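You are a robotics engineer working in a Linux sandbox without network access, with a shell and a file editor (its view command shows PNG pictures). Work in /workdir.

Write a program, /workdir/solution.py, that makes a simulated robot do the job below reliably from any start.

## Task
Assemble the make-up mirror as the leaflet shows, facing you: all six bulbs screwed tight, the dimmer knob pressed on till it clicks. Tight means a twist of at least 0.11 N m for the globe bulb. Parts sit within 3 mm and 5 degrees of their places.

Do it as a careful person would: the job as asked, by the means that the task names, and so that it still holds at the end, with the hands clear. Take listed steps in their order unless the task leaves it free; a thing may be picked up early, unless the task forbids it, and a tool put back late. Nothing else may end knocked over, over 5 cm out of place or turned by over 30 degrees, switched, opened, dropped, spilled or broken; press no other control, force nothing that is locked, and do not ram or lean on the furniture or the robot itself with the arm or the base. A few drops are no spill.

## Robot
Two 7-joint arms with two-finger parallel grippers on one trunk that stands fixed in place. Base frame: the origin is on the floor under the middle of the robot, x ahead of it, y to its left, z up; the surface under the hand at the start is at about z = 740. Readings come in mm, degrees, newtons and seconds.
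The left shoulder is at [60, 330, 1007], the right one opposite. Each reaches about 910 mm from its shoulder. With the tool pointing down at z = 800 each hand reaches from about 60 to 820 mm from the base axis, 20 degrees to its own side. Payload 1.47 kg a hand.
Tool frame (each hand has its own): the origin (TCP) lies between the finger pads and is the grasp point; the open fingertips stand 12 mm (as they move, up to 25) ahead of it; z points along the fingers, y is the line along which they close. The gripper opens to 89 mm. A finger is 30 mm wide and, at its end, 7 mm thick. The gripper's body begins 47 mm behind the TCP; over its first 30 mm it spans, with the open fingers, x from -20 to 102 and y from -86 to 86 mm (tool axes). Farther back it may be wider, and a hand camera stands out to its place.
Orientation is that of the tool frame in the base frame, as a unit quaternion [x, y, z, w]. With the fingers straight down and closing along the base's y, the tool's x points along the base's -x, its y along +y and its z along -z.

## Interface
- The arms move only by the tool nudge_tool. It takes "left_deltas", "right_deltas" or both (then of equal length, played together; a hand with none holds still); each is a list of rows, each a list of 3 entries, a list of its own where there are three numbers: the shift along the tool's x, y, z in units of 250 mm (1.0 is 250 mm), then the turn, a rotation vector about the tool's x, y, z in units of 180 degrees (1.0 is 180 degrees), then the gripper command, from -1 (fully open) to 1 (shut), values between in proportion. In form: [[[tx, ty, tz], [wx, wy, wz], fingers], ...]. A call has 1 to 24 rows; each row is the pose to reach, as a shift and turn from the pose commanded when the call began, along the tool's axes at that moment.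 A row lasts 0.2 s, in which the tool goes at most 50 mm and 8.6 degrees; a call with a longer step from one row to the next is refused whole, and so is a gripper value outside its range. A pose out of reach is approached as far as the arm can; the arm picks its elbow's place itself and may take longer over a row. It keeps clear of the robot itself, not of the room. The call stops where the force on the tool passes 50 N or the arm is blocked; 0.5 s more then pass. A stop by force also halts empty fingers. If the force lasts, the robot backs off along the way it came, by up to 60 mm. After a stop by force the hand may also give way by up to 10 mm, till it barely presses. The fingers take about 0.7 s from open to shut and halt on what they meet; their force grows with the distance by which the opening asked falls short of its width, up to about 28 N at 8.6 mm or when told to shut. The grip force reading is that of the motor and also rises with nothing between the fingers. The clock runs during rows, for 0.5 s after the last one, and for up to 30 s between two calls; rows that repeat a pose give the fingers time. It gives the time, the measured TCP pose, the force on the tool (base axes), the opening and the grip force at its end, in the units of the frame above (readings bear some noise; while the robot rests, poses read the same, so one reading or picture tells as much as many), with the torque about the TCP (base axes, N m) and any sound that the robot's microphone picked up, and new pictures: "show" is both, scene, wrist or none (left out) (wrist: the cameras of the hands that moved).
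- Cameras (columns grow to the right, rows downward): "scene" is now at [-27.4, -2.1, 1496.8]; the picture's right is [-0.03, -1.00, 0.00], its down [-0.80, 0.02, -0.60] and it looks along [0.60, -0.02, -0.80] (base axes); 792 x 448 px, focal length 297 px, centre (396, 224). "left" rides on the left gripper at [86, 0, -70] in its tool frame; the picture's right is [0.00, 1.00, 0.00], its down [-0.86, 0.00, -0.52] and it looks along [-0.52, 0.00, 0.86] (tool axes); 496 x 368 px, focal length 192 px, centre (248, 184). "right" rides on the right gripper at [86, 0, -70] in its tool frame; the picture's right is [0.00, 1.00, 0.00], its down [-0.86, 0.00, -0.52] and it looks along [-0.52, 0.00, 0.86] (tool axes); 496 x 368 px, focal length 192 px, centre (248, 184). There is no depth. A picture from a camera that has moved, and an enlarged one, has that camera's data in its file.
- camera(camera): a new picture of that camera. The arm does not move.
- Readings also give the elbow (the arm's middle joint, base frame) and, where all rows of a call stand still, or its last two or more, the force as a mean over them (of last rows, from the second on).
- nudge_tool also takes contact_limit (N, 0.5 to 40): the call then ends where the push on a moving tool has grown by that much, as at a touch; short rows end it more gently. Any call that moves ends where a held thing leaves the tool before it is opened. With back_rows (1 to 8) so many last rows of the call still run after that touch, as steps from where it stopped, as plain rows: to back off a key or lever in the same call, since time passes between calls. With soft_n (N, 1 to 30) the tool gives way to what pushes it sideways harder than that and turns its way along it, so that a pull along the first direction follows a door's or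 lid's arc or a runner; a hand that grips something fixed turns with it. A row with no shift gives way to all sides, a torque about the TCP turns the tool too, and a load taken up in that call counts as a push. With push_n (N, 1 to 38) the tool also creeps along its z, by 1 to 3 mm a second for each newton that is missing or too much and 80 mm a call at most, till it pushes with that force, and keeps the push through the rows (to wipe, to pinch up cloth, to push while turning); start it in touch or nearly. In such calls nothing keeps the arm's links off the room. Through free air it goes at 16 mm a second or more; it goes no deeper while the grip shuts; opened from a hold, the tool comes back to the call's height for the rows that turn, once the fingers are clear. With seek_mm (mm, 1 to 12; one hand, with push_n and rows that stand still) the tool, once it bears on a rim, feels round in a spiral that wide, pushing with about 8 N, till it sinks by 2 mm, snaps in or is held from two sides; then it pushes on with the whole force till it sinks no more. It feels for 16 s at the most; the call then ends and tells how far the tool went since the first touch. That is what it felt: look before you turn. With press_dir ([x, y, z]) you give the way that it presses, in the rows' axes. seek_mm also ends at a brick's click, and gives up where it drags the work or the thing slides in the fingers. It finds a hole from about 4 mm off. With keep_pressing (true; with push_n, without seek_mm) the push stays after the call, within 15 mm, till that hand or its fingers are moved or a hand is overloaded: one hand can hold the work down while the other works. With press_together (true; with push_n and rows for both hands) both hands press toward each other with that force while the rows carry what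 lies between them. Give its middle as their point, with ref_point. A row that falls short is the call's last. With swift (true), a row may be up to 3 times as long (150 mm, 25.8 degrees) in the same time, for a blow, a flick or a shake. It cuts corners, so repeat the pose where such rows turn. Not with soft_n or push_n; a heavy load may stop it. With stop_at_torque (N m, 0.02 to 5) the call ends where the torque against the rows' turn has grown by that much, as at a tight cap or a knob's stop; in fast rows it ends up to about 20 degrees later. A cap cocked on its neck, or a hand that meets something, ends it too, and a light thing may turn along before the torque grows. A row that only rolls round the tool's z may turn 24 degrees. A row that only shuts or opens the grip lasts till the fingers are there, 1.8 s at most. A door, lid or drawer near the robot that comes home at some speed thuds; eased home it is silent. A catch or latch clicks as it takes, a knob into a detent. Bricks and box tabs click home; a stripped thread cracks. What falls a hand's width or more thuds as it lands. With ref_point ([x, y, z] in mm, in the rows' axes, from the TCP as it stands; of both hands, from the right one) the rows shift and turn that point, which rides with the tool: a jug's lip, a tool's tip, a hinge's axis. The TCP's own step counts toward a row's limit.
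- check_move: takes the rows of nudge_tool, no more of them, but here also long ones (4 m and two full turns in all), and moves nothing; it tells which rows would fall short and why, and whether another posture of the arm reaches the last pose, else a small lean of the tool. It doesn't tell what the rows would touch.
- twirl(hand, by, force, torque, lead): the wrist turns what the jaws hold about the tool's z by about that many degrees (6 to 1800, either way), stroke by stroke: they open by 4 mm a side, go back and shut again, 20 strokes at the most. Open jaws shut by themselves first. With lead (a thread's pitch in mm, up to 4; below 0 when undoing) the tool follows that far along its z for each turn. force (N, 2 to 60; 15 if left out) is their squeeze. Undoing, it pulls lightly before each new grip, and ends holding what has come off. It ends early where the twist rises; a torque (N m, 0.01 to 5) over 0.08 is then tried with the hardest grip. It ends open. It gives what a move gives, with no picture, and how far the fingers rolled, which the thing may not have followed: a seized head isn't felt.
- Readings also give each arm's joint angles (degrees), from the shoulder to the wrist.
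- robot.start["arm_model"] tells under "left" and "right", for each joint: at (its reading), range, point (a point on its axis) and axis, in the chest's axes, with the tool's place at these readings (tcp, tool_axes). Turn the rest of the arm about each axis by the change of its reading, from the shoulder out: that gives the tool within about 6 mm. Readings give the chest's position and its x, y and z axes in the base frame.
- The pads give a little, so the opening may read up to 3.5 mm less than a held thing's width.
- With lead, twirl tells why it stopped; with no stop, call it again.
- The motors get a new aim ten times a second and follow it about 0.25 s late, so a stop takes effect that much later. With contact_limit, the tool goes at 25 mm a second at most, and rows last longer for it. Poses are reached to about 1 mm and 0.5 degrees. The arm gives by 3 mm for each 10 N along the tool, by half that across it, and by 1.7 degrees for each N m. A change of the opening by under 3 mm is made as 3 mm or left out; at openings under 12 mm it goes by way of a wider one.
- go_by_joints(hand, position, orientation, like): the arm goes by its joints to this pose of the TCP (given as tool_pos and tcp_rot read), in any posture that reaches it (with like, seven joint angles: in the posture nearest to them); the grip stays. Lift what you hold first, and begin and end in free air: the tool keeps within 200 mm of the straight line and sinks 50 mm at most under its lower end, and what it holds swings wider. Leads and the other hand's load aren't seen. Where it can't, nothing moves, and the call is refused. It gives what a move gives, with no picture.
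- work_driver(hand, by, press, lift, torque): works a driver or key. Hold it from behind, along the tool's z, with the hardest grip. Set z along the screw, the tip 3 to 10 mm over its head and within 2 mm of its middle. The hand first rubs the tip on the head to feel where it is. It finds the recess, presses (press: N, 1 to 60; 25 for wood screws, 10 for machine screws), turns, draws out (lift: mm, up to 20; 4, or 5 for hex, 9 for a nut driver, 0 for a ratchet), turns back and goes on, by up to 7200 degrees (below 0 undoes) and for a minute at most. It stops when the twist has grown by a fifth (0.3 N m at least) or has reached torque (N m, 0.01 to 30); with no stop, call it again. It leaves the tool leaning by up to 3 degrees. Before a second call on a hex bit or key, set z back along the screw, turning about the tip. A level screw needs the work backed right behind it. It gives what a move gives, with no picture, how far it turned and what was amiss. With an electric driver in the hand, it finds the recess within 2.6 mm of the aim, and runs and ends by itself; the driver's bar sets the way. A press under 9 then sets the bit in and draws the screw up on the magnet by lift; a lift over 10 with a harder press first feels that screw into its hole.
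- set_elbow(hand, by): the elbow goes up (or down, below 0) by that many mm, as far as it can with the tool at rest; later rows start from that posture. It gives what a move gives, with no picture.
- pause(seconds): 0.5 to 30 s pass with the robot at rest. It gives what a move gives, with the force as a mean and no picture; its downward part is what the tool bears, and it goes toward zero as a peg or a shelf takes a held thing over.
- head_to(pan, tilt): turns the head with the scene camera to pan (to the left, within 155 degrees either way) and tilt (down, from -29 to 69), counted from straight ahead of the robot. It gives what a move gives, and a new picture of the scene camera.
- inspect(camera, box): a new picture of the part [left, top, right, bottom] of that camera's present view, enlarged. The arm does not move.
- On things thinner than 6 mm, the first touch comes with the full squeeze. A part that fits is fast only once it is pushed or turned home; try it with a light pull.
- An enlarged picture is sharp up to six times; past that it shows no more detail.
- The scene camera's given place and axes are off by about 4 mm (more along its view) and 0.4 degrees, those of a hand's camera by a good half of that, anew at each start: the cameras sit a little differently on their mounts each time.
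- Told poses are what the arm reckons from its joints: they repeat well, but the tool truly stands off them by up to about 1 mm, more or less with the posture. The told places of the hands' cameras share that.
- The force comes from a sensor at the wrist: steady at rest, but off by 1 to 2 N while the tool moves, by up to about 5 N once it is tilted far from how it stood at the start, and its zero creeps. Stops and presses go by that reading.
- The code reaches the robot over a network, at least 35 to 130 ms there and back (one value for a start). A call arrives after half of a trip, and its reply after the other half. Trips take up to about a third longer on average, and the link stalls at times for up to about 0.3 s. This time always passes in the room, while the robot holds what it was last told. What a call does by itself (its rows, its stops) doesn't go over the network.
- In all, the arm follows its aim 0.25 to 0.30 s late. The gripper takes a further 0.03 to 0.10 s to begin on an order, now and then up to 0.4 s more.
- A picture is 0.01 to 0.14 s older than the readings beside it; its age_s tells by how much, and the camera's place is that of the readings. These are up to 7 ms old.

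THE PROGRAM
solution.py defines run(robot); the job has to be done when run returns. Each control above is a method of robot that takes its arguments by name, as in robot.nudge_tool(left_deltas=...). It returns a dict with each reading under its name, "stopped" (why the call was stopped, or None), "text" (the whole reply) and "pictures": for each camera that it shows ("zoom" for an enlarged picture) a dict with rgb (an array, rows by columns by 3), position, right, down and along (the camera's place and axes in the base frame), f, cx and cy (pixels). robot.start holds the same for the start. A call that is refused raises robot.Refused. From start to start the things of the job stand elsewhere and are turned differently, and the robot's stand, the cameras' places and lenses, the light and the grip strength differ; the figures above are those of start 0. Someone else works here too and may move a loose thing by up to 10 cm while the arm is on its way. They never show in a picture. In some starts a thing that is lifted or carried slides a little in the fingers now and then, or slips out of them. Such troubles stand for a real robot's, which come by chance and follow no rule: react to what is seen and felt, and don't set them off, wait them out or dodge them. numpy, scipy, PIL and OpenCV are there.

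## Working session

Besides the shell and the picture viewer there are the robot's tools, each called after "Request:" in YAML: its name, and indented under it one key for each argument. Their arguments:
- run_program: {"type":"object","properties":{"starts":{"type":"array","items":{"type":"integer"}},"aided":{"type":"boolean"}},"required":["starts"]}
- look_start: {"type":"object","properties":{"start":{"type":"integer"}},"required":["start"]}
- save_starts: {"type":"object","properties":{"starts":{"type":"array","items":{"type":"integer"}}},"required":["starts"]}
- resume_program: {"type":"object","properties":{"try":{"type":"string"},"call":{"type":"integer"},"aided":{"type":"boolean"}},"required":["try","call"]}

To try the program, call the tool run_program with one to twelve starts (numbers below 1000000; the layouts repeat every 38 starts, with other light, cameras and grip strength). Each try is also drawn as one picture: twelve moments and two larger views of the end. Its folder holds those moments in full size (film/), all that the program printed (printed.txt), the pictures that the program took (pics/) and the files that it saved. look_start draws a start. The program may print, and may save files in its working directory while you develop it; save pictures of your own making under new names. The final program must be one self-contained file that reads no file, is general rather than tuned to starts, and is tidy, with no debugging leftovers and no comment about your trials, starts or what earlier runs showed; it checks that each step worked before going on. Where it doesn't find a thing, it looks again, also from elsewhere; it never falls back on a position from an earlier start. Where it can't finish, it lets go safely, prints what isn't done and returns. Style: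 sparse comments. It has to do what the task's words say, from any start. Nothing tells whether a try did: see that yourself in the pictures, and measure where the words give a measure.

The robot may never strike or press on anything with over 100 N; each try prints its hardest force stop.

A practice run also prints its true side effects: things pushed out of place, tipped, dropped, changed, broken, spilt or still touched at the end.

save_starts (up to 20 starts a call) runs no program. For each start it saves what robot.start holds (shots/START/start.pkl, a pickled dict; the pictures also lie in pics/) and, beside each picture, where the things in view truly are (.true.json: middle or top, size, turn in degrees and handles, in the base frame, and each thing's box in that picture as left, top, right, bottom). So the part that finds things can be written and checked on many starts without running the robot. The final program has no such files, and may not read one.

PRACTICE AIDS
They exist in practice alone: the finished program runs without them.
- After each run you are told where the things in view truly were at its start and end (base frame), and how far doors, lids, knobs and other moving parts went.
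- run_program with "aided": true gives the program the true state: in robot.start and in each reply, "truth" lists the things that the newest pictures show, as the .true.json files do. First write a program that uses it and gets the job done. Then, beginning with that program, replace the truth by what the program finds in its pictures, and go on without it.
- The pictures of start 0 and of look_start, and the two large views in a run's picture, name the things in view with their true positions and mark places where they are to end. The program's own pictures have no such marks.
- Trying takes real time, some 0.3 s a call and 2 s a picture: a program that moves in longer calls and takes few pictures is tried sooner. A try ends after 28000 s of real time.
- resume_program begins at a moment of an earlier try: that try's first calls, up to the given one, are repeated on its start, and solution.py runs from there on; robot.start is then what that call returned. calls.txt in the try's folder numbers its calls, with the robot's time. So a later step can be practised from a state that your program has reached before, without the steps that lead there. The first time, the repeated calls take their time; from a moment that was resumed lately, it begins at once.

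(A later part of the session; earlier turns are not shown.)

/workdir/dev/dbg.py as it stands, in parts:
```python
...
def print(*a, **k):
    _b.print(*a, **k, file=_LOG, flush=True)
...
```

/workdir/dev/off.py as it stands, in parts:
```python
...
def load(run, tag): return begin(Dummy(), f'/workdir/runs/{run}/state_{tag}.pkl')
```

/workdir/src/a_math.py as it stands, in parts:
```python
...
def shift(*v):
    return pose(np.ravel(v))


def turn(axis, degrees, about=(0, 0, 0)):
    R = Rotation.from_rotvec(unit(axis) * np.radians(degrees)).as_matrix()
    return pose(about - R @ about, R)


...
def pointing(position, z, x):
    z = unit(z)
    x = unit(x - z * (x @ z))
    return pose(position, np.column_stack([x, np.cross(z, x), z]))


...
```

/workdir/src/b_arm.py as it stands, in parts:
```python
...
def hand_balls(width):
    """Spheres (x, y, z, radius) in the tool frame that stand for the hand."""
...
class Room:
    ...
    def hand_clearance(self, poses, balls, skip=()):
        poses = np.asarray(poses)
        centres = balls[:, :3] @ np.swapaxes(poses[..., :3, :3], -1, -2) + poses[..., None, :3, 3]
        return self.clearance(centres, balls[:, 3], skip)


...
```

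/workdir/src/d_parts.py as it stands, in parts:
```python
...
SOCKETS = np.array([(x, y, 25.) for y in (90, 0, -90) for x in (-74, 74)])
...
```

```bash
cd /workdir && cat src/g_job.py src/h_foot.py src/i_frame.py
```

```text
# ---------------------------------------------------------------- the job

GLOBE_DEPTH = 14


class Job(Bench):

    def prepare(self):
        self.find_walls()
        self.survey()
        for arm in self.arms:
            if 'frame' not in self.places:
                raise Trouble('the frame is not in view')
            self.calibrate(arm)
            arm.park()
        F = self.places['frame']
        picture = self.scene.look(apply(F, SOCKETS), 35)
        fit([picture], frame_outline, F, (.3, .3, .3, .05, .05, .1), 12, mount=(4, 4, 8, .4, .4, .4))
        self.forget('leaflet', 'rest')
        self.survey()

    # -- bulbs into the holders

    def lying(self):
        return [name for name in self.loose('bulb') if not self.holder_under(self.spot(name))]

    def stand_bulbs(self, chosen):
        """Stands the chosen bulbs in the holders, where the hand can take them end on."""
        waiting, arm = set(), None
        for _ in range(20):
            names = [name for name in chosen() if name not in waiting]
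            if not names:
                return
            name = min(names, key=lambda n: (self.arms_by(self.spot(n))[0] is not arm, n not in self.seen, self.spot(n)[0]))
            arm = self.arms_by(self.spot(name))[0]
            arm.other.park()
            point = self.spot(name)
            for away in (None, 90 * arm.sign, 180):
                if name in self.places and name not in self.seen:
                    self.look_round(arm, point, away)
            if name in chosen():
                waiting = set() if self.stand_bulb(arm, name) else waiting | {name}

    def crowding(self, point):
        """Whether a bulb here would hinder the taking of the knob or the dish."""
        return any(norm((self.spot(name) - point)[:2]) < ROUND[name][2] + 48 for name in ROUND if name in self.loose(name))

    def bulb_places(self, arm, name):
        """(cost, pose) of a bulb stood in a free holder or laid on a free spot."""
        body = as_balls(SHAPES['bulb'])
        places = []
        for holder in self.loose('holder'):
            T = bulb_at(self.spot(holder) + (BULB_TIP - 13) * Z, -Z)
            if self.room.hand_clearance(T, body, (name, holder, *self.loose('board'))) > 2 and not self.crowding(T[:3, 3]):
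                places += [(8 * (self.arms_by(T[:3, 3])[0] is not arm), T @ turn(Z, roll)) for roll in range(0, 360, 30)]
        spots = [self.table + (x, arm.sign * y, 0) for x in range(90, 400, 30) for y in range(210, 500, 30)]
        gaps = self.room.clearance(np.array(spots)[:, None] + 10 * Z, 0, (name, 'table'))
        for i in np.argsort(-np.minimum(gaps, 90) + .05 * norm(np.array(spots) - (450, 330 * arm.sign, TABLE)))[:1]:
            places += [(25, leaning(spots[i] + (GLOBE + .5) * Z, 69, toward, roll))
                       for toward in (-45, 0, 45) for roll in range(0, 360, 30) if gaps[i] > 55]
        return places

    def place_costs(self, arm, name, places, grasps):
        poses = np.array([T for _, T in places])[None] @ np.array(grasps)[:, None]
        cost = np.array([c for c, _ in places]) + arm.strain(poses)
        ok = np.isfinite(cost) & (poses[..., 2, 2] < -.2) & (np.abs(poses[..., 2, 1]) < .55)
        gaps = np.full(cost.shape, -1.)
        gaps[ok] = self.roomy(poses[ok], 51, (0, 30, 65), (name,)) if ok.any() else []
        return cost + np.where(gaps > 1.5, np.maximum(0, 5 - gaps), np.inf)

    def stand_bulb(self, arm, name):
        B = self.places[name]
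        base = yaw_of(pointing(B[:3, 3], Z, B[:3, 2] + 1e-6 * X))
        poses = np.array([leaning(B[:3, 3], tilt, base + toward, roll - toward) @ shift(0, 0, -GLOBE_DEPTH)
                          for tilt in (0, 15, 30, 42, 54) for toward in ((0, 30, -30, 60, -60, 90, -90, 180) if tilt else (0,))
                          for roll in (0, 15, -15, 30, -30, 180, 165, 195, 150, 210)])
        grasps = inv(B) @ poses
        grasps = grasps[(np.abs(grasps[:, 2, 1]) < .52) & (self.roomy(poses, 51) > .5) & np.isfinite(arm.strain(poses))]
        places = self.bulb_places(arm, name)
        if not len(grasps) or not places:
            return False
        axis = grasps[:, 2, :3]
        costs = self.place_costs(arm, name, places, grasps).min(1) + 8 * np.abs(axis[:, 1]) + 5 * (axis[:, 0] < 0) - 3 * axis[:, 2]
        if not np.isfinite(costs).any():
            return False
        self.take(arm, name, [(c, G, None) for c, G in zip(costs, grasps)], 2 * GLOBE, fit_bulb)
        self.lift(arm)
        self.check_hold(arm, 2 * GLOBE, fit_bulb)
        places = self.bulb_places(arm, name)
        costs = self.place_costs(arm, name, places, [arm.grasp])[0]
        ways = [(c, [shift(0, 0, up) @ T @ arm.grasp for up in (60, 0)]) for c, (_, T) in zip(costs, places)]
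        T = places[arm.reach(ways)][1]
        holder = self.holder_under(T[:3, 3])
        self.check_hold(arm, 2 * GLOBE, fit_bulb)
        arm.move(shift(0, 0, 17) @ T @ arm.grasp, step=20, settle=1)
        if not holder:
            arm.move(T @ arm.grasp, step=2, settle=1, contact_limit=2.5)
        elif arm.insert(T, -Z, 6) > 5:
            raise Trouble('a bulb does not go into its holder')
        self.release(arm, 51)
        self.note(name, T)
        if not holder:
            self.seen.discard(name)
        return True

    # -- 1: the foot

    def foot_goal(self):
        """A clear place near the robot where the foot, with the frame in it, faces the robot."""
        rest = self.spot('rest')
        poses = np.array([flat(rest[0] + x, self.table[1] + y, TABLE, -90) for x in range(150, 330, 5) for y in range(-90, 91, 10)])
        frame = as_balls([(FRAME_SEAT @ S, half, r) for S, half, r in SHAPES['frame'][:1]])
        gaps = self.room.hand_clearance(poses, np.vstack([as_balls(SHAPES['foot']), frame]), ('foot', 'table', *self.lying()))
        x, y = poses[:, 0, 3], poses[:, 1, 3]
        cost = x / 8 + np.abs(y) / 60 + np.abs(y - self.table[1]) ** 2 / 2500 + np.maximum(0, 13 - gaps) * 2
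        return poses[np.argmin(cost)]

    def foot_path(self, A, B):
        """A cost and poses that carry the foot from A to B, as low as can be."""
        body, swing = as_balls(SHAPES['foot']), wrap(yaw_of(B) - yaw_of(A))
        middle = (A[:3, 3] + B[:3, 3]) / 2
        turning = sorted((middle + (x, y, 0) for x in range(-30, 91, 20) for y in range(-90, 91, 30)),
                         key=lambda p: norm(p - A[:3, 3]) + norm(p - B[:3, 3]))
        for height in (9, 24, 80):
            up = shift(0, 0, height)
            for point in [None] + turning:
                turns = [] if point is None else [flat(*point, yaw_of(A) + swing * s) for s in (0, .5, 1)]
                path = [up @ T for T in (A, *turns, B)]
                gaps = self.room.hand_clearance(path[:1] + between(path, 15, 6), body, ('foot', 'table'))
                ramp = np.arange(len(gaps)) * 1.5 - .5
                if (gaps > np.minimum(7, np.minimum(gaps[0] + ramp, gaps[-1] + ramp[::-1]))).all():
                    return height / 4 + len(gaps) / 10, path + [B]
        return np.inf, [B]

    def foot_moves(self, arm, A, goal):
        """(cost, grasp, path) for carrying the foot to its goal or a part of the way."""
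        body, swing = as_balls(SHAPES['foot']), wrap(yaw_of(goal) - yaw_of(A))
        ends = [(0, goal)]
        for share in (.7, .5, .3, 0):
            stops = np.array([shift(x, y, 0) @ goal @ turn(Z, (share - 1) * swing) for x in range(0, 91, 10) for y in range(-60, 61, 20)])
            stops = stops[self.room.hand_clearance(stops, body, ('foot', 'table')) > 10]
            ends += [(15 + abs(swing) * (1 - share) / 8, B) for B in stops[np.argsort(norm(stops[:, :3, 3] - goal[:3, 3]))[:1]]
                     if abs(swing) * share > 15 or norm(B[:3, 3] - A[:3, 3]) > 30]
        moves = []
        for base, B in ends:
            cost, path = self.foot_path(A, B)
            for tilt, toward, roll in [(t, d, r) for t in (0, 12, 24, 36, 46) for d in (0, 180)[:2 if t else 1] for r in (0, 180)]:
                G = leaning(SLOT - (15 - tilt / 9) * Z, tilt, toward, roll) @ shift(0, 0, -12)
                moves.append((base + cost + tilt / 15 + arm.strain(np.array(path) @ G).max(), G, path))
        return moves

    def look_at_foot(self, arm, local=(0, 0, 20)):
        point = apply(self.places['foot'], local)
        self.hover(arm, point, 230)
        picture = arm.camera.look(point, 140)
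        score, T = match(picture, foot_outline, [self.places['foot'] @ turn(Z, a) for a in range(-6, 7, 2)], 12)
        share, T = fit_foot(picture, T)
        if share < .5:
            raise Trouble('the foot is not where it was')
        self.note('foot', T)
        return T

    def turn_foot(self):
        goal, body = self.foot_goal(), as_balls(SHAPES['foot'])

        def in_the_way():
            poses = [self.places['foot'], goal]
            return [name for name in self.lying() if self.room.hand_clearance(poses, body, set(self.room.things) - {name}).min() < 25]

        self.stand_bulbs(in_the_way)
        goal = self.foot_goal()
        for _ in range(5):
            A = self.places['foot']
            if abs(wrap(yaw_of(A) + 90)) < 2 and norm(A[:3, 3] - goal[:3, 3]) < 12:
                return
            moves = {arm: self.foot_moves(arm, A, goal) for arm in self.arms}
            arm = min(self.arms, key=lambda a: min(m[0] + a.strain(A @ m[1]) for m in moves[a]))
            arm.other.park()
            path = moves[arm][self.take(arm, 'foot', moves[arm], 33.5, fit_foot, 105)][2]
            arm.move(shift(0, 0, path[0][2, 3] - TABLE) @ arm.pose, step=6, settle=1)
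            arm.move(*[T @ arm.grasp for T in path[1:-1]], step=15, swing=6, settle=1)
            arm.move(shift(0, 0, 8) @ path[-1] @ arm.grasp, step=20)
            arm.move(path[-1] @ arm.grasp, step=2, settle=1)
            self.release(arm, 48)
            self.note('foot', path[-1])
            self.look_at_foot(arm)
        raise Trouble('the foot does not face the robot')

    # -- 2 and 3: the knob and the dish

    def fetch_round(self, name, seat, size, refit, depths, rolls):
        """Brings the knob or the dish over its seat on the foot; gives the arm that holds it."""
        arm = self.arms_by(self.spot(name))[0]
        arm.other.park()
        self.look_round(arm, self.spot(name))
        share, T = refit(arm.camera.look(self.spot(name), size), self.places[name])
        if share < .45:
            raise Trouble(f'the {name} is not where it was')
        self.note(name, T)
        seats = np.array([self.places['foot'] @ seat @ turn(Z, roll) for roll in rolls])
        grasps = [(tilt / 6 - depth / 3, leaning(-depth * Z, tilt, toward, roll) @ shift(0, 0, -tip_depth(size) - tilt / 4))
                  for depth in depths for tilt in (0, 14, 28) for toward in range(0, 360, 20) for roll in ((0, 180) if tilt else (0,))]

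        def costs(G):
            gaps = self.roomy(seats @ G, size + 11, skip=(name,))
            return arm.strain(seats @ G) + np.where(gaps > .5, np.maximum(0, 5 - gaps), np.inf)

        grasps = [(c + costs(G).min(), G, None) for c, G in grasps]
        for _ in range(4):
            try:
                self.take(arm, name, grasps, size, refit)
                break
            except Cramped:
                near = sorted(self.loose('bulb'), key=lambda n: norm(self.spot(n) - self.spot(name)))
                if not any(self.stand_bulb(arm, n) for n in near if self.crowding(self.spot(n))):
                    raise
        else:
            raise Cramped(f'the {name} is hemmed in')
        self.lift(arm)
        self.check_hold(arm, size, refit)
        ways = [(c, [shift(0, 0, up) @ S @ arm.grasp for up in (75, 0)]) for c, S in zip(costs(arm.grasp), seats)]
        seat = seat @ turn(Z, rolls[arm.reach(ways)])
        picture = arm.camera.look(apply(self.places['foot'] @ seat, -15 * Z), 75)
        share, T = fit_foot(picture, self.places['foot'])
        if share < .3:
            raise Trouble('the foot is not where it was')
        self.note('foot', T)
        arm.move(shift(0, 0, 28) @ T @ seat @ arm.grasp, step=20, settle=1)
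        self.check_hold(arm, size, refit)
        return arm, T @ seat

    def fit_knob(self):
        arm, seat = self.fetch_round('knob', shift(SHAFT + 19 * Z), 26, fit_knob, (14.5, 12), (0,))
        arm.camera.look(seat[:3, 3], 35)
        arm.move(shift(0, 0, 17) @ seat @ arm.grasp, step=6, settle=1)
        save(self, 'knob')
        arm.move(seat @ arm.grasp, step=1.5, settle=1, contact_limit=3)
        self.check_hold(arm, 26, fit_knob)
        for push in (5, 10, 20, 30):
            arm.press(-Z, push, 8)
            self.check_hold(arm, 26, fit_knob)
        self.release(arm, 37)
        self.fitted.add('knob')

    def fit_dish(self):
        arm, seat = self.fetch_round('dish', shift(RING + 26 * Z), 56, fit_dish, (16, 12), range(0, 360, 20))
        arm.move(shift(0, 0, 9) @ seat @ arm.grasp, step=10, settle=1)
        print('short', arm.insert(seat, -Z, 2.5, step=1.5))
        self.release(arm, 67)
        self.fitted.add('dish')
        versus(self, 'dish', seat)

    # -- 4: the frame

    def raise_frame(self, arm):
        """Takes the frame by its top edge, tips it up on its tongue, takes it deeper and lifts it."""
        F, pitch, width = self.places['frame'], 35, 48
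        edge = np.array([0, 120, -9.])

        def grasp(depth, side, over=0, lean=0):
            return turn(X, lean, edge) @ pointing((0, 144 - depth, over), -Y, side * X)

        def tipped(degrees):
            T = turn(F[:3, 0], min(degrees, 17), apply(F, (0, -100, -9))) @ F
            return turn(F[:3, 0], max(degrees - 17, 0), apply(T, TONGUE_END - 9 * Z)) @ T

        ways = [[shift(0, 0, 70) @ G @ shift(0, 0, -50), G @ shift(0, 0, -30), G, shift(0, 0, 170) @ G @ shift(0, 0, 60)]
                for G in (F @ grasp(16, side, width / 2 - 13, pitch) for side in (-1, 1))]
        gaps = [self.room.hand_clearance(between(way[:3], 15, 8), hand_balls(width), ('frame',)).min() for way in ways]
        side = (-1, 1)[arm.reach([(max(0, 8 - gap) if gap > 0 else np.inf, way) for gap, way in zip(gaps, ways)], width=width)]
        picture = arm.camera.look(apply(F, SOCKETS), 20)
        share, F = settle(picture, frame_outline, F)
        if share < .4:
            raise Trouble('the frame is not where it was')
        G = F @ grasp(16, side, width / 2 - 13, pitch)
        arm.move(G @ shift(0, 0, -30), settle=1)
        if arm.move(G, step=6, settle=1, contact_limit=6) or not 26 < arm.grip(0) < 40:
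            arm.grip(width)
            raise Trouble('the fingers missed the frame')
        arm.move(*[tipped(a) @ grasp(18, side, 0, pitch - a) for a in (6, 12, 17, 23, 29, pitch)], step=15, settle=1)
        arm.grip(26)
        arm.move(arm.pose @ shift(0, 0, 36), step=10, settle=1)
        if not 14 < arm.grip(0) < 24:
            raise Trouble('the frame left the fingers')
        arm.held, arm.grasp = 'frame', grasp(54, side)
        self.forget('frame')
        arm.move(shift(0, 0, 90) @ arm.pose, step=15, settle=1)

    def see_frame(self, camera, T, doubt=(6, 6, 6, 3, 3, 3)):
        picture = camera.look(apply(T, [*SOCKETS, TONGUE_END]), 30)
        guess = match(picture, frame_outline, [T @ turn(Z, a) for a in range(-8, 9)], 20)[1]
        return best(fit([picture], frame_outline, G, doubt, 4) for G in (T, guess))

    def hand_over(self, giver):
        """The other hand takes the upright frame by its side."""
        taker = giver.other
        places = [pose((x, self.table[1] / 2 + y * giver.sign, z), np.array([-Y, Z, -X]).T)
                  for x, y, z in ((450, 20, 1020), (420, 50, 1020), (480, 0, 1040), (400, 80, 1040))]
        U = places[giver.reach([(i, [U @ giver.grasp]) for i, U in enumerate(places)], step=30)]
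        giver.move(U @ giver.grasp, settle=1)
        share, U = self.see_frame(self.scene, giver.load, (3, 3, 1, 1, 1, 3))
        giver.grasp = inv(U) @ giver.pose
        versus(self, 'frame', U, f'{share:.2f}')
        self.note('frame', U)
        grasps = [pointing((62 * giver.sign, 45, 0), -giver.sign * X, side * Y) for side in (1, -1)]
        G = U @ grasps[taker.reach([(0, [U @ G @ shift(0, 0, -100), U @ G]) for G in grasps], width=45)]
        if taker.move(G, step=6, settle=1, contact_limit=6) or not 14 < taker.grip(0) < 24:
            raise Trouble('the other hand missed the frame')
        giver.grip(50)
        giver.held, taker.held, taker.grasp = None, 'frame', inv(U) @ G
        giver.move(giver.pose @ shift(0, 0, -85), step=25)
        return taker

    def fit_frame(self):
        F = self.places['frame']
        giver = self.left if F[1, 1] > 0 else self.right
        giver.other.park()
        self.raise_frame(giver)
        arm = self.hand_over(giver)
        save(self, 'handed')
        self.insert_frame(arm)

    def insert_frame(self, arm, off=(0, 0, 0)):
        """Dips a corner of the tongue into the slot, leans it against the slot's walls, rights it and lowers it."""
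        side, foot = -arm.sign, shift(off) @ self.places['foot']
        corner, nook = TONGUE_END + (23 * side, 0, 9), SLOT + (23.6 * side, -9.6, 0)

        def at(inset, height, tilt):
            lean = turn(X, 12 * tilt) @ turn(Y, 5 * side * tilt) @ pose(rotation=FRAME_SEAT[:3, :3])
            return foot @ shift(nook + (-side * inset, inset, height)) @ lean @ shift(-corner) @ arm.grasp

        def felt():
            return apply(inv(foot) @ arm.load, corner) - nook

        arm.travel(at(3, 40, 0), at(3, 10, 1), at(0, -32, 0), step=25, skip=('foot',))
        arm.move(at(3, 18, 0), step=15, settle=1)
        share, T = self.see_frame(self.scene, arm.load, (3, 3, .5, .2, .2, 3))
        versus(self, 'frame', T, f'{share:.2f} {_f((inv(arm.load) @ T)[:3, 3])} {_f(rotvec(inv(arm.load) @ T), 2)}')
        arm.grasp = inv(T) @ arm.pose
        arm.move(at(3, 14, 1), at(3, 5, 1), step=12, swing=3, settle=1)
        arm.move(at(3, -4.5, 1), step=1.5, settle=1, contact_limit=2)
        depth = felt()[2]
        print('dip', felt())
        arm.move(at(-2.5, depth - .5, 1), step=2, settle=1)
        print('slid', felt())
        nook = nook + felt() * (1, 1, 0)
        arm.move(at(-.5, depth - .5, 1), at(-.5, min(depth - 1.5, -4), 0), step=8, swing=2)
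        print('right', felt())
        arm.move(at(-.3, -8, 0), at(.5, -14, 0), at(.5, -35, 0), step=3, contact_limit=5)
        print('tongue', felt())
```

```bash
cd /workdir && cat dev/dbg.py dev/mk.sh dev/e10.py dev/e12.py dev/off.py dev/lg.sh dev/fake.py dev/sheet.py; ls runs; ls runs/022_start0 runs/022_start0/film; tail -20 runs/022_start0/calls.txt | cut -c1-200
```

```text
# ---- development only
import time as _time, pickle as _pickle, builtins as _b, os as _os, traceback as _tb
np.set_printoptions(precision=2, suppress=True, linewidth=200)
_LOG = None if _os.environ.get('FAKE') else open('log.txt', 'w')
def print(*a, **k):
    _b.print(*a, **k, file=_LOG, flush=True)
def _f(v, d=1): return '[' + ' '.join(f'{x:.{d}f}' for x in v) + ']'
def _call(job, name, **k):
    r = getattr(job.robot, name)(**k); job.state = r = {**job.state, **r}; job.calls = getattr(job, 'calls', 0) + 1
    for t in r.get('truth') or []:
        if name in ('inspect', 'camera'): job.__dict__.setdefault('truths', []).append((job.calls, t))
    if name in ('inspect', 'camera'):
        if k['camera'] != 'scene' and name == 'inspect' and _os.environ.get('CAMLOG', ''):
            print('   cam', _f((inv(getattr(job, k['camera']).pose) @ camera_pose(r['pictures']['zoom']))[:3, 3], 2))
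        return r
    h = k.get('hand') or ('left' if 'left_deltas' in k else 'right' if 'right_deltas' in k else getattr(job, '_h', 'left'))
    job._h = h
    extra = [l for l in r['text'].split('\n') if not l.startswith(('t:', 'left_', 'right_', 'chest', 'head pan', 'truth', 'left joints', 'right joints'))]
    o = ' '.join(f'{a}={b}' for a, b in k.items() if a not in ('left_deltas', 'right_deltas', 'hand', 'position', 'orientation', 'like', 'press_dir', 'ref_point'))
    n = len(k.get(h + '_deltas', []))
    print(f"#{job.calls} t={r['t']} {name[:4]}{n or ''} {h[0].upper()} {o} p={_f(r[h+'_tool_pos'])} F={_f(r[h+'_contact_force'])} T={_f(r[h+'_torque'],2)} op={r[h+'_opening']} q={_f(r[h+'_joint angles'],0)}", ' | '.join(extra)[:300])
    return r
Bench.call = _call
def _wrap(cls, name, after=None):
    f = getattr(cls, name)
    def g(self, *a, **k):
        print(f'>> {name}', *[x.side if isinstance(x, Arm) else x for x in a if isinstance(x, (str, Arm))]); t = _time.process_time()
        try: r = f(self, *a, **k)
        except Trouble as e: print(f'!! {name}: {e}'); raise
        if after: after(self, r, *a)
        return r
    setattr(cls, name, g)
def tcentre(name, T):
    k = name.split()[0]
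    return apply(T, {'bulb': (0, 0, 10.7), 'knob': (0, 0, -9), 'dish': (0, 0, -13), 'foot': (0, 0, 27), 'frame': (0, -31, 8), 'board': (0, 0, 2.5)}[k])
def versus(job, name, T, tag=''):
    """compares a pose with the newest truth"""
    key = {'bulb': 'globe', 'frame': 'mirror frame'}.get(name.split()[0], name.split()[0]); c = tcentre(name, T)
    L = [(n, t) for n, t in getattr(job, 'truths', [])[-150:] if key in t['name']]
    if not L: return
    near = [(n, t) for n, t in L if norm(np.array(t['centre']) - c) < 25] or L
    n, t = max(near, key=lambda x: (x[0], -norm(np.array(x[1]['centre']) - c)))
    tilt = angle(T[:3, 2], -Z if key == 'globe' else Z)
    print(f"   {tag} {name} at {_f(c)} err {_f(c - t['centre'])} yaw {yaw_of(T):.1f}/{t['yaw']} tilt {tilt:.1f}/{t['tilt']} (#{n})")
def _places(job, r, *a):
    for n, T in job.places.items():
        if n.split()[0] in ('bulb', 'knob', 'dish', 'foot', 'frame') and n not in job.fitted and (not a or norm(T[:3, 3] - a[1]) < 150): versus(job, n, T)
_wrap(Bench, 'survey', _places); _wrap(Bench, 'look_round', _places)
_wrap(Bench, 'calibrate', lambda j, r, arm: (print('   mount', arm.camera.mount), versus(j, 'frame', j.places['frame'])))
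_wrap(Bench, 'take', lambda j, r, arm, *a: print('   grasp', _f(inv(arm.grasp)[:3, 3]), 'axis', _f(arm.grasp[2, :3], 2), 'tool', _f(arm.pose[:3, 2], 2)))
_wrap(Job, 'look_at_foot', lambda j, r, *a: versus(j, 'foot', r))
_wrap(Bench, 'check_hold', lambda j, r, arm, *a: (print('   grasp', _f(inv(arm.grasp)[:3, 3]), 'axis', _f(arm.grasp[2, :3], 2)), versus(j, arm.held, arm.load)))
for _n in ('stand_bulb', 'turn_foot', 'fit_knob', 'fit_dish', 'fit_frame', 'fit_bulb', 'recover'):
    if hasattr(Job, _n): _wrap(Job, _n)
def save(job, tag):
    S = {k: v for k, v in job.__dict__.items() if not callable(v) and k not in ('robot', 'left', 'right', 'arms', 'scene', 'room', 'truths', 'state')}
    D = dict(S=S, things=job.room.things, start=job.first, lens=job.scene.lens, smount=job.scene.mount, state={k: v for k, v in job.state.items() if k != 'pictures'},
             arms=[dict(mount=a.camera.mount, **{k: v for k, v in a.__dict__.items() if k not in ('job', 'room', 'chain', 'camera', 'other')}) for a in job.arms])
    S.pop('first'); _pickle.dump(D, open(f'state_{tag}.pkl', 'wb')); print(f'== saved {tag} at call {job.calls}')
def begin(robot, path=None):
    if not path:
        job = Job(robot); job.first = robot.start; return job
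    D = _pickle.load(open(path, 'rb')); now = robot.start
    class R:
        start, Refused = D['start'], robot.Refused
        def __getattr__(s, n): return getattr(robot, n)
    job = Job(R()); job.first = D['start']; job.state = {**D['state'], **now, 'pictures': {'scene': D['lens']}}
    job.scene = Camera(job, 'scene', lambda: np.eye(4)); job.scene.mount = D['smount']; job.__dict__.update(D['S']); job.room.things = D['things']
    for a, d in zip(job.arms, D['arms']): a.camera.mount = d.pop('mount'); a.__dict__.update(d)
    return job
def steps(job, *names):
    try:
        for n in names: getattr(job, n)(); save(job, n)
    except Exception:
        print(_tb.format_exc()[-700:]); _b.print('FAILED', _tb.format_exc()[-100:]); save(job, 'failed'); return True
cd /workdir; cat src/*.py dev/dbg.py dev/$1.py > solution.py; python3 -c "import ast;ast.parse(open('solution.py').read())"
def run(robot):
    job = begin(robot); job.stand_all = lambda: job.stand_bulbs(job.lying)
    steps(job, 'prepare', 'turn_foot', 'fit_knob', 'fit_dish', 'fit_frame'); job.call('camera', camera='scene')
def run(robot):
    job = begin(robot, '/workdir/runs/018_start0/state_handed.pkl'); arm = job.right
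    job.left.park(); job.forget('frame')
    for off in ((-2,-2,0),(2,2,0),(2,-2,0),(-2,2,0),(-3,-3,1),(0,0,0)):
        print('OFF', off); job.insert_frame(arm, off)
        if off == (0,0,0): break
        arm.move(shift(0, 0, 60) @ arm.pose, step=10)
    arm.press(-Z, 8, 5); print('tongue', apply(inv(job.places['foot']) @ arm.load, TONGUE_END))
    job.release(arm, 45, 70); job.fitted.add('frame')
    share, T = job.see_frame(job.scene, job.places['frame']); versus(job, 'frame', T, f'{share:.2f}'); job.note('frame', T)
    print((inv(job.places['foot']) @ T)[:3, 3], rotvec(inv(job.places['foot'] @ FRAME_SEAT) @ T))
    arm.park(); save(job, 'framed')
"""offline: load a saved job state"""
exec(open('/workdir/dev/vt.py').read())
exec(open('/workdir/dev/dbg.py').read())
class Dummy:
    class Refused(Exception): pass
    start = {}
def load(run, tag): return begin(Dummy(), f'/workdir/runs/{run}/state_{tag}.pkl')
# usage: lg.sh run from to [width]
sed -n "${2:-1},${3:-\$}p" /workdir/runs/$1/log.txt | sed 's/ q=\[[^]]*\]//; s/the force on the tool changed by as much as was asked.*/TOUCH/; s/ (left hand)//; s/ (right hand)//' | cut -c1-${4:-170}
"""kinematic stand-in for the robot: catches coding errors and tests planning offline"""
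import os; os.environ['FAKE'] = '1'; os.environ['OMP_NUM_THREADS'] = '1'
import pickle, json, sys, time, numpy as np
from scipy.spatial.transform import Rotation
class Fake:
    class Refused(Exception): pass
    def __init__(s, start, M):
        s.M = M; s.start = pickle.load(open(f'/workdir/shots/{start}/start.pkl', 'rb')); s.r = dict(s.start)
        L = []
        for c in ['scene', 'left', 'right']:
            for t in json.load(open(f'/workdir/shots/{start}/pics/000_{c}.true.json'))['things']:
                if not any(t['name'] == u['name'] and t['centre'] == u['centre'] for u in L): L.append(t)
        s.start['truth'] = s.r['truth'] = L; s.r['text'] = ''
        s.ch = {h: M.Chain(s.start['arm_model'][h], M.pose(s.start['chest position'])) for h in ('left', 'right')}
        s.q = {h: np.radians(s.start[h + '_joint angles']) for h in s.ch}; s.t = 0
    def out(s, dt):
        s.t += dt; s.r = dict(s.r); s.r['t'] = round(s.t, 1)
        for h in s.ch:
            T = s.ch[h].forward(s.q[h][None])[0][0]; s.r[h + '_tool_pos'] = T[:3, 3].tolist(); s.r[h + '_tcp_rot'] = Rotation.from_matrix(T[:3, :3]).as_quat().tolist(); s.r[h + '_joint angles'] = np.degrees(s.q[h]).tolist()
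        return s.r
    def nudge_tool(s, **k):
        s.r['text'] = ''
        for h in s.ch:
            if h + '_deltas' not in k: continue
            rows = k[h + '_deltas']; assert len(rows) <= 24
            T = s.ch[h].forward(s.q[h][None])[0][0]
            P = [T @ s.M.twist(np.r_[np.array(r[0]) * 250, np.array(r[1]) * 180]) for r in rows]
            path, miss = s.ch[h].follow(s.q[h][None], P); s.q[h] = path[0, -1]
            if miss[0] > 2 or (path[0] < s.ch[h].limits[:, 0]).any() or (path[0] > s.ch[h].limits[:, 1]).any(): s.r['text'] = 'out of reach'
            s.r[h + '_opening'] = round(89 * (1 - rows[-1][2]) / 2, 1)
        return s.out(.2 * len(rows) + .6)
    def go_by_joints(s, hand, position, orientation, like):
        d = np.abs(np.degrees(s.q[hand]) - like).max(); s.q[hand] = np.radians(like); return s.out(1 + d / 50)
    def pause(s, seconds): return s.out(seconds)
    def camera(s, **k): return s.out(.1)
    def inspect(s, **k): return {'pictures': {'zoom': s.start['pictures']['scene']}, 'text': '', 'stopped': None, 'truth': s.r['truth']}
    def head_to(s, **k): return {**s.out(1), 'pictures': {'scene': s.start['pictures']['scene']}}
    def __getattr__(s, n): return lambda **k: s.out(1)
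if __name__ == '__main__':
    sys.path.insert(0, '/workdir'); import solution as M
    for st in sys.argv[1:]:
        t = time.time(); M.run(Fake(int(st), M)); print('cpu', time.time() - t)
import sys
from PIL import Image, ImageDraw
out=sys.argv[1]; cols=int(sys.argv[2]); sc=float(sys.argv[3]); fs=sys.argv[4:]
ims=[Image.open(f).convert('RGB') for f in fs]
w=int(max(i.width for i in ims)*sc); h=int(max(i.height for i in ims)*sc)
S=Image.new('RGB',(w*cols,h*((len(ims)+cols-1)//cols)))
for k,i in enumerate(ims):
    i=i.resize((int(i.width*sc),int(i.height*sc)),Image.LANCZOS)
    ImageDraw.Draw(i).text((3,3),'/'.join(fs[k].split('/')[-3:]),fill=(255,255,0))
    S.paste(i,((k%cols)*w,(k//cols)*h))
S.save(out)
002_start1
003_start0
004_start0
005_start0
006_start0
007_start17
008_start0
008_start17
009_start1
009_start11
009_start13
009_start14
009_start16
009_start18
009_start2
009_start3
009_start4
009_start6
010_start1
010_start11
010_start14
010_start6
011_start1
012_start1
013_start1
014_start1
015_start1
016_start0
016_start1
017_start1
018_start0
018_start1
019_start0
020_start0
021_start0
022_start0
runs/022_start0:
calls.txt
film
film.png
log.txt
pics
printed.txt
solution.py
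state_framed.pkl

runs/022_start0/film:
00_223s.png
01_236s.png
02_236s.png
03_248s.png
04_262s.png
05_278s.png
06_278s.png
07_294s.png
08_310s.png
09_328s.png
10_328s.png
11_334s.png
186 300.8 s nudge_tool
187 303.0 s nudge_tool
188 304.9 s nudge_tool
189 307.1 s nudge_tool
190 308.4 s nudge_tool
191 310.2 s nudge_tool
192 311.3 s nudge_tool
193 312.6 s nudge_tool
194 312.7 s inspect
195 315.1 s nudge_tool
196 317.4 s nudge_tool
197 319.1 s nudge_tool
198 321.3 s nudge_tool
199 324.6 s nudge_tool
200 326.3 s nudge_tool
201 328.4 s nudge_tool
202 329.8 s nudge_tool
203 329.9 s inspect
204 332.8 s go_by_joints
205 334.1 s go_by_joints
```

View /workdir/start0/pics/000_scene.png

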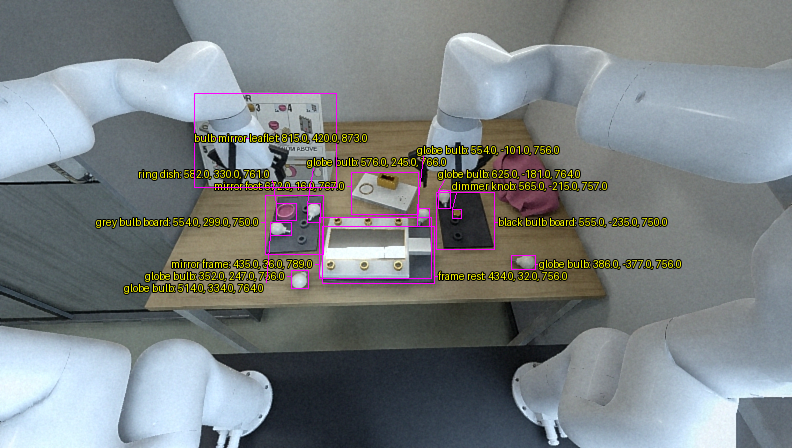

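View /workdir/runs/022_start0/film.png

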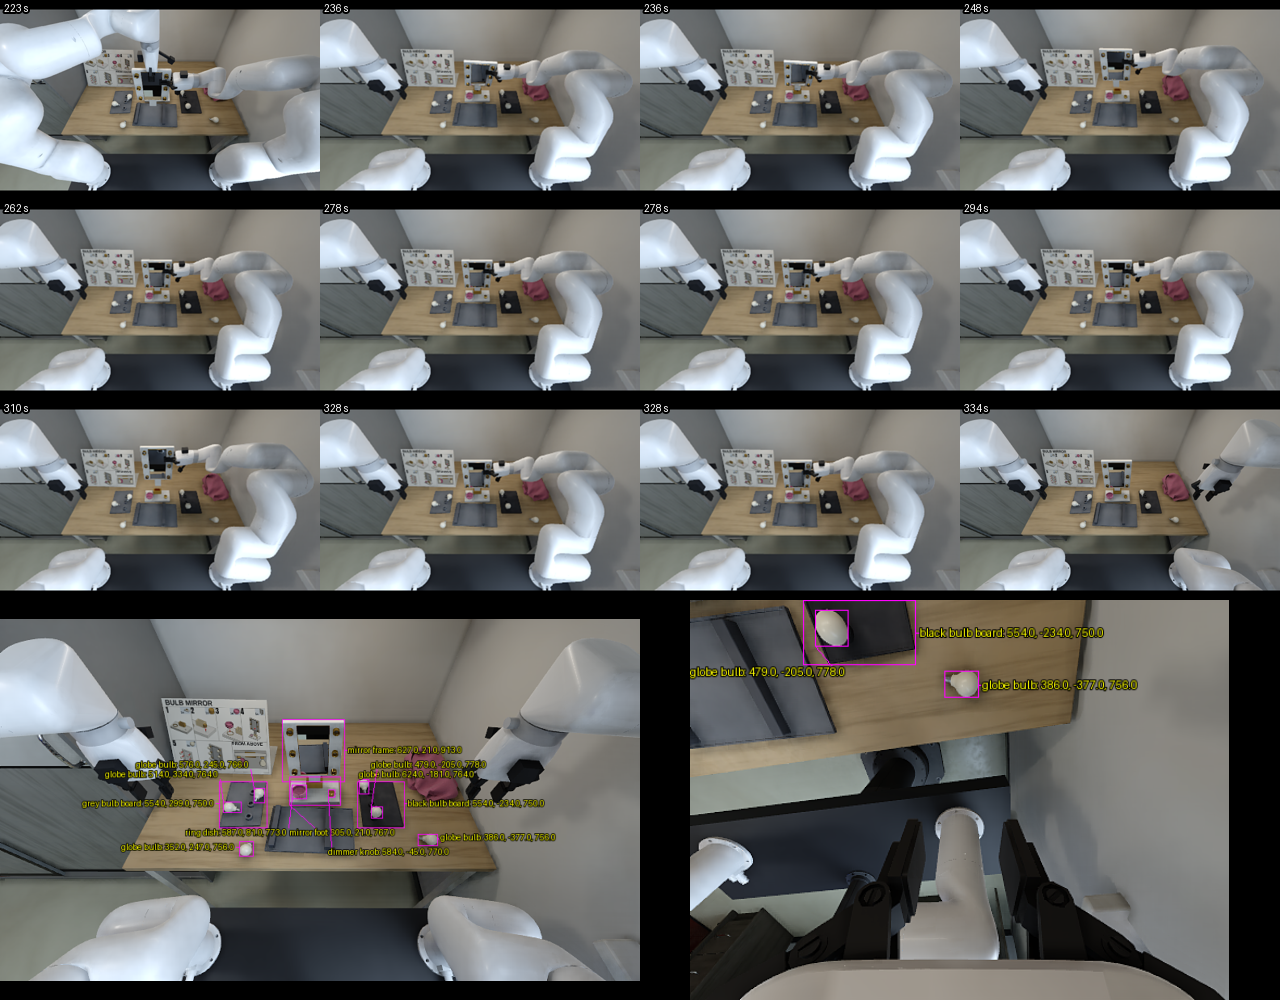

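```bash
cd /workdir && cat > dev/t7.py <<'E'
exec(open('/workdir/dev/off.py').read())
job = load('022_start0', 'framed')
for n, T in job.places.items(): print(n, T[:3, 3], T[:3, 2], n in job.fitted, n in job.seen)
print(job.table)
E
FAKE=1 python3 dev/t7.py; cat dev/vt.py | head -30; ls runs/007_start17 runs/006_start0 runs/005_start0| head -40
```

```text
leaflet [723.1  423.39 740.  ] [0. 0. 1.] False False
rest [435.65  66.89 781.01] [-0.  0.  1.] False False
board 15 [ 554.05 -233.6   747.68] [ 0. -0.  1.] False False
holder 16 [ 479.11 -203.46  760.7 ] [0. 0. 1.] False False
holder 17 [ 539.11 -203.57  760.68] [0. 0. 1.] False False
holder 18 [ 599.11 -203.69  760.67] [0. 0. 1.] False False
board 19 [554.05 298.9  747.79] [0. 0. 1.] False False
holder 20 [480.47 265.58 760.8 ] [0. 0. 1.] False False
holder 21 [540.41 268.26 760.8 ] [0. 0. 1.] False False
holder 22 [600.35 270.94 760.79] [0. 0. 1.] False False
bulb 26 [341.37 250.16 760.  ] [-0. -0. -1.] False False
bulb 27 [ 381.68 -386.79  760.  ] [-0. -0. -1.] False False
foot [605.46  20.51 739.68] [-0.  0.  1.] False False
bulb 28 [ 478.88 -203.91  790.43] [-0. -0. -1.] False True
bulb 23 [ 634.31 -179.74  768.43] [-0.94 -0.09 -0.33] False True
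knob [584.69 -40.49 775.39] [-0.   -0.01  1.  ] True False
bulb 25 [515.07 344.7  767.94] [-0.07 -0.93 -0.36] False True
bulb 24 [587.39 242.31 767.71] [-0.94  0.28 -0.21] False True
bulb 29 [582.07 330.54 761.89] [ 0.54  0.22 -0.82] False False
dish [585.58  81.52 784.5 ] [ 0. -0.  1.] True False
frame [634.79  20.78 944.24] [-1. -0. -0.] True False
[246.07  42.21 740.  ]
"""offline vision test helpers"""
import os; os.environ['FAKE']='1'; os.environ['OMP_NUM_THREADS']='1'
import glob, json, re, time, pickle
from PIL import Image
exec(''.join(open(f).read() for f in sorted(glob.glob('/workdir/src/*.py'))))
np.set_printoptions(precision=2, suppress=True, linewidth=200)
class Cam:
    def __init__(s): s.mount = np.zeros(6)
def shot(f):
    p = json.load(open(f.replace('.png', '.json'))); p['rgb'] = np.array(Image.open(f).convert('RGB')); return p
def pic(f, cam=None):
    s = shot(f); p = Picture(s, cam or Cam()); p.rgb = s['rgb']; p.name = f; return p
def zooms(d): return sorted(glob.glob(d + '/pics/*_zoom.png'))
def draw(p, items, sc=2, crop=None):
    im = cv2.resize(p.rgb, None, fx=sc, fy=sc, interpolation=cv2.INTER_CUBIC); U = []
    for outline, T in items:
        e, u, n = p.trace(outline(p.eye(T)), T); U.append(u)
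        for a, b in zip(u, n):
            q = ((a + .5) * sc - .5); cv2.circle(im, tuple((q * 8).astype(int)), 8, (0, 255, 255), -1, cv2.LINE_AA, 3)
    if crop and len(np.vstack(U)):
        U = np.vstack(U) * sc; c = (U.min(0) + U.max(0)) / 2; im = cv2.getRectSubPix(im, (crop, crop), tuple(map(float, c)))
    return im
def sheet(ims, cols, out='/workdir/v/a.png'):
    h = max(i.shape[0] for i in ims); w = max(i.shape[1] for i in ims); S = np.zeros((h * ((len(ims) + cols - 1) // cols), w * cols, 3), 'u1')
    for k, i in enumerate(ims): S[k // cols * h:k // cols * h + i.shape[0], k % cols * w:k % cols * w + i.shape[1]] = i
    Image.fromarray(S).save(out)
def label(im, t): im = np.ascontiguousarray(im); cv2.putText(im, t, (3, 14), 0, .45, (255, 255, 0), 1, cv2.LINE_AA); return im
def survey(d):
    """scene overview, calibration pictures and close-ups of an e9 run"""
    Z_ = zooms(d); T = json.load(open(d + '/truth.json')); names = [l.split(None, 2)[2].strip() for l in open(d + '/log.txt') if l.startswith('PIC')]
runs/005_start0:
calls.txt
film
film.png
pics
printed.txt
solution.py

runs/006_start0:
calls.txt
film
film.png
pics
printed.txt
solution.py

runs/007_start17:
calls.txt
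film
film.png
pics
printed.txt
solution.py
```

```bash
cd /workdir && cat > dev/t7.py <<'E'
exec(open('/workdir/dev/off.py').read())
job = load('022_start0', 'framed')
F = job.places['frame']
for k in (4, 5, 2):
    S = F @ pointing(SOCKETS[k], -Z, Y)
    for d in (27.5, 35, 80):
        P = np.array([S @ shift(0, 0, -d - 8) @ turn(Z, r) for r in range(0, 360, 15)])
        print(k, d, job.room.hand_clearance(P, hand_balls(50), ('frame',)).round(0).astype(int))
E
FAKE=1 python3 dev/t7.py; grep -n "twirl\|nudge" runs/006_start0/calls.txt | tail -5; tail -40 runs/006_start0/printed.txt | cut -c1-220
```

```text
4 27.5 [ 40  39  36  32  24  19  20  24  22  17   3  -6  -9  -6 -13  -3  16  19  20  24  22  26  39  41]
4 35 [ 40  39  36  34  29  25  25  28  22  17   3  -6  -9  -6 -12  -3  16  25  25  28  22  26  38  41]
4 80 [ 40  41  37  38  36  29  27  29  23  17   3  -6  -9  -6 -11  -3  16  29  27  29  23  27  38  41]
5 27.5 [ 22  22  26  32  36  24  11  10  16  18   3  -6  -9 -26 -14  10  33  24  11  10  16  26  38  28]
5 35 [ 23  22  26  32  36  24  11  10  16  18   3  -6  -9 -26 -14   9  32  24  11  10  16  26  38  29]
5 80 [ 23  22  26  32  36  25  12   9  16  17   3  -6  -9 -26 -16   8  31  25  12   9  16  26  39  29]
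2 27.5 [120 118 119 112 101  94  92  96 105  96  86  76  73  69  73  87 101  94  92  96 105 116 129 125]
2 35 [120 118 119 114 103  97  95  99 107  96  90  81  76  69  73  87 103  97  95  99 107 116 128 126]
2 80 [121 118 120 124 124 119 109 105 108  95  91  84  77  69  73  87 106 119 109 105 108 116 128 127]
go_by_joints t=11.9 right p=[663.6, -31.5, 922.5] F=[0.2, 0.1, 0.0] T=[-0.02, 0.03, 0.0] op=88.8 gf=0.0 q=[33.2, 46.3, -12.8, 57.6, 9.6, 77.0, 122.0] el=[273.2, -205.0, 1171.9] 
c=81 mg=26 out=187 low=1081 jump=0 E=0.1 [ 32.  65.   5.  23.  -4.  92. -86.] [ 32.  65.   5.  23.  -4.  92. -86.] [ 301. -172. 1081.]
   transit tcp z 922.0 y -31.0 57.0 elbow y -214.0 15.0
go_by_joints t=17.0 right p=[648.5, 57.2, 922.3] F=[0.1, -0.1, 0.1] T=[0.01, 0.01, 0.0] op=88.8 gf=0.0 q=[31.7, 65.0, 8.0, 23.8, -7.3, 91.3, -85.1] el=[301.0, -173.0, 1084.0] 
c=20 mg=57 out=258 low=1211 jump=0 E=0.0 [118.  16. -77. 112.   7.  54.  39.] [118.  16. -77. 112.   7.  54.  39.] [  62. -224. 1285.]
   transit tcp z 922.0 y 36.0 150.0 elbow y -258.0 141.0
go_by_joints t=20.7 right p=[453.2, 35.3, 988.0] F=[0.1, -0.1, -0.1] T=[0.0, 0.02, 0.0] op=88.8 gf=0.1 q=[116.3, 14.4, -74.7, 111.7, 4.6, 53.3, 40.9] el=[67.1, -230.0, 1286.9] 
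c=15 mg=53 out=235 low=1237 jump=0 E=0.0 [ 83.  19. -41.  94.  -0.  80. 122.] [ 83.  19. -41.  94.  -0.  80. 122.] [ 111. -203. 1271.]
   transit tcp z 986.0 y 18.0 36.0 elbow y -265.0 31.0
go_by_joints t=23.5 right p=[437.9, 18.2, 987.9] F=[0.0, 0.1, 0.2] T=[-0.02, 0.0, -0.01] op=88.8 gf=0.2 q=[81.0, 18.4, -38.7, 94.0, -1.4, 79.6, 123.4] el=[113.2, -205.2, 1271.9] 
c=24 mg=68 out=376 low=1209 jump=0 E=0.0 [-32.  17.  80. 113. -11.  52. -28.] [-32.  17.  80. 113. -11.  52. -28.] [ 169. -337. 1284.]
   transit tcp z 913.0 y 17.0 54.0 elbow y -376.0 31.0
go_by_joints t=27.6 right p=[437.9, 53.9, 988.3] F=[-0.2, -0.1, 0.0] T=[0.02, -0.02, 0.01] op=88.8 gf=0.1 q=[-31.4, 16.4, 79.5, 112.7, -10.0, 51.9, -28.9] el=[164.9, -334.0, 1285.0] 
c=11 mg=71 out=359 low=1108 jump=0 E=0.0 [-15.  22.  31. 110. -14.  52.  22.] [-15.  22.  31. 110. -14.  52.  22.] [ 213. -345. 1262.]
   transit tcp z 861.0 y -215.0 54.0 elbow y -373.0 -66.0
go_by_joints t=29.8 right p=[581.5, -215.0, 860.5] F=[0.0, 0.0, 0.0] T=[0.0, -0.01, 0.0] op=88.8 gf=0.1 q=[-13.8, 21.6, 28.7, 110.3, -12.9, 51.5, 21.5] el=[211.7, -342.0, 1263.1] 
c=6 mg=30 out=370 low=1106 jump=0 E=0.0 [  1. -14.  -9. 151.  -3.  43.  -5.] [  1. -14.  -9. 151.  -3.  43.  -5.] [  39. -339. 1304.]
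   transit tcp z 859.0 y -377.0 -215.0 elbow y -370.0 -243.0
go_by_joints t=31.9 right p=[402.6, -377.3, 859.3] F=[0.0, -0.4, -0.1] T=[0.05, 0.0, 0.01] op=88.8 gf=0.1 q=[1.0, -14.2, -9.1, 151.1, -3.0, 42.9, -5.8] el=[37.8, -339.1, 1304.2] 
c=17 mg=66 out=240 low=1108 jump=0 E=0.0 [ 55.  22. -47. 115.  21.  51.  86.] [ 55.  22. -47. 115.  21.  51.  86.] [ 175. -235. 1264.]
   transit tcp z 849.0 y -377.0 -232.0 elbow y -371.0 -227.0
go_by_joints t=34.9 right p=[565.2, -231.9, 861.2] F=[0.1, 0.1, -0.1] T=[-0.01, 0.01, 0.0] op=88.8 gf=0.1 q=[52.9, 21.9, -45.3, 114.6, 19.8, 51.6, 87.1] el=[176.0, -238.0, 1264.9] 
c=6 mg=28 out=391 low=1106 jump=0 E=0.0 [ 15. -19. -27. 153. -12.  44.  88.] [ 15. -19. -27. 153. -12.  44.  88.] [  18. -365. 1299.]
   transit tcp z 859.0 y -394.0 -232.0 elbow y -391.0 -228.0
go_by_joints t=36.9 right p=[385.9, -393.9, 858.7] F=[0.0, 0.1, 0.1] T=[-0.01, 0.0, 0.01] op=88.8 gf=0.0 q=[13.4, -18.6, -25.2, 153.7, -11.1, 43.6, 87.4] el=[18.3, -363.1, 1300.0] 
Traceback (most recent call last):
  File "solution.py", line 128, in run
    goto(x,'right',[(c+[0,0,860],R),(c+[0,0,790],R)]);x.move('right',op=60,hold=3)
    ~~~~^^^^^^^^^^^^^^^^^^^^^^^^^^^^^^^^^^^^^^^^^^^^^
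  File "solution.py", line 102, in goto
    k=x.kin[h];q0=np.radians(x.r[h+'_joint angles']);q=best(k,h,poses,q0,wall,v=True)
                                                       ~~~~^^^^^^^^^^^^^^^^^^^^^^^^^^
  File "solution.py", line 100, in best
    return Q[o[0],0]
             ~^^^
IndexError: index 0 is out of bounds for axis 0 with size 0
```

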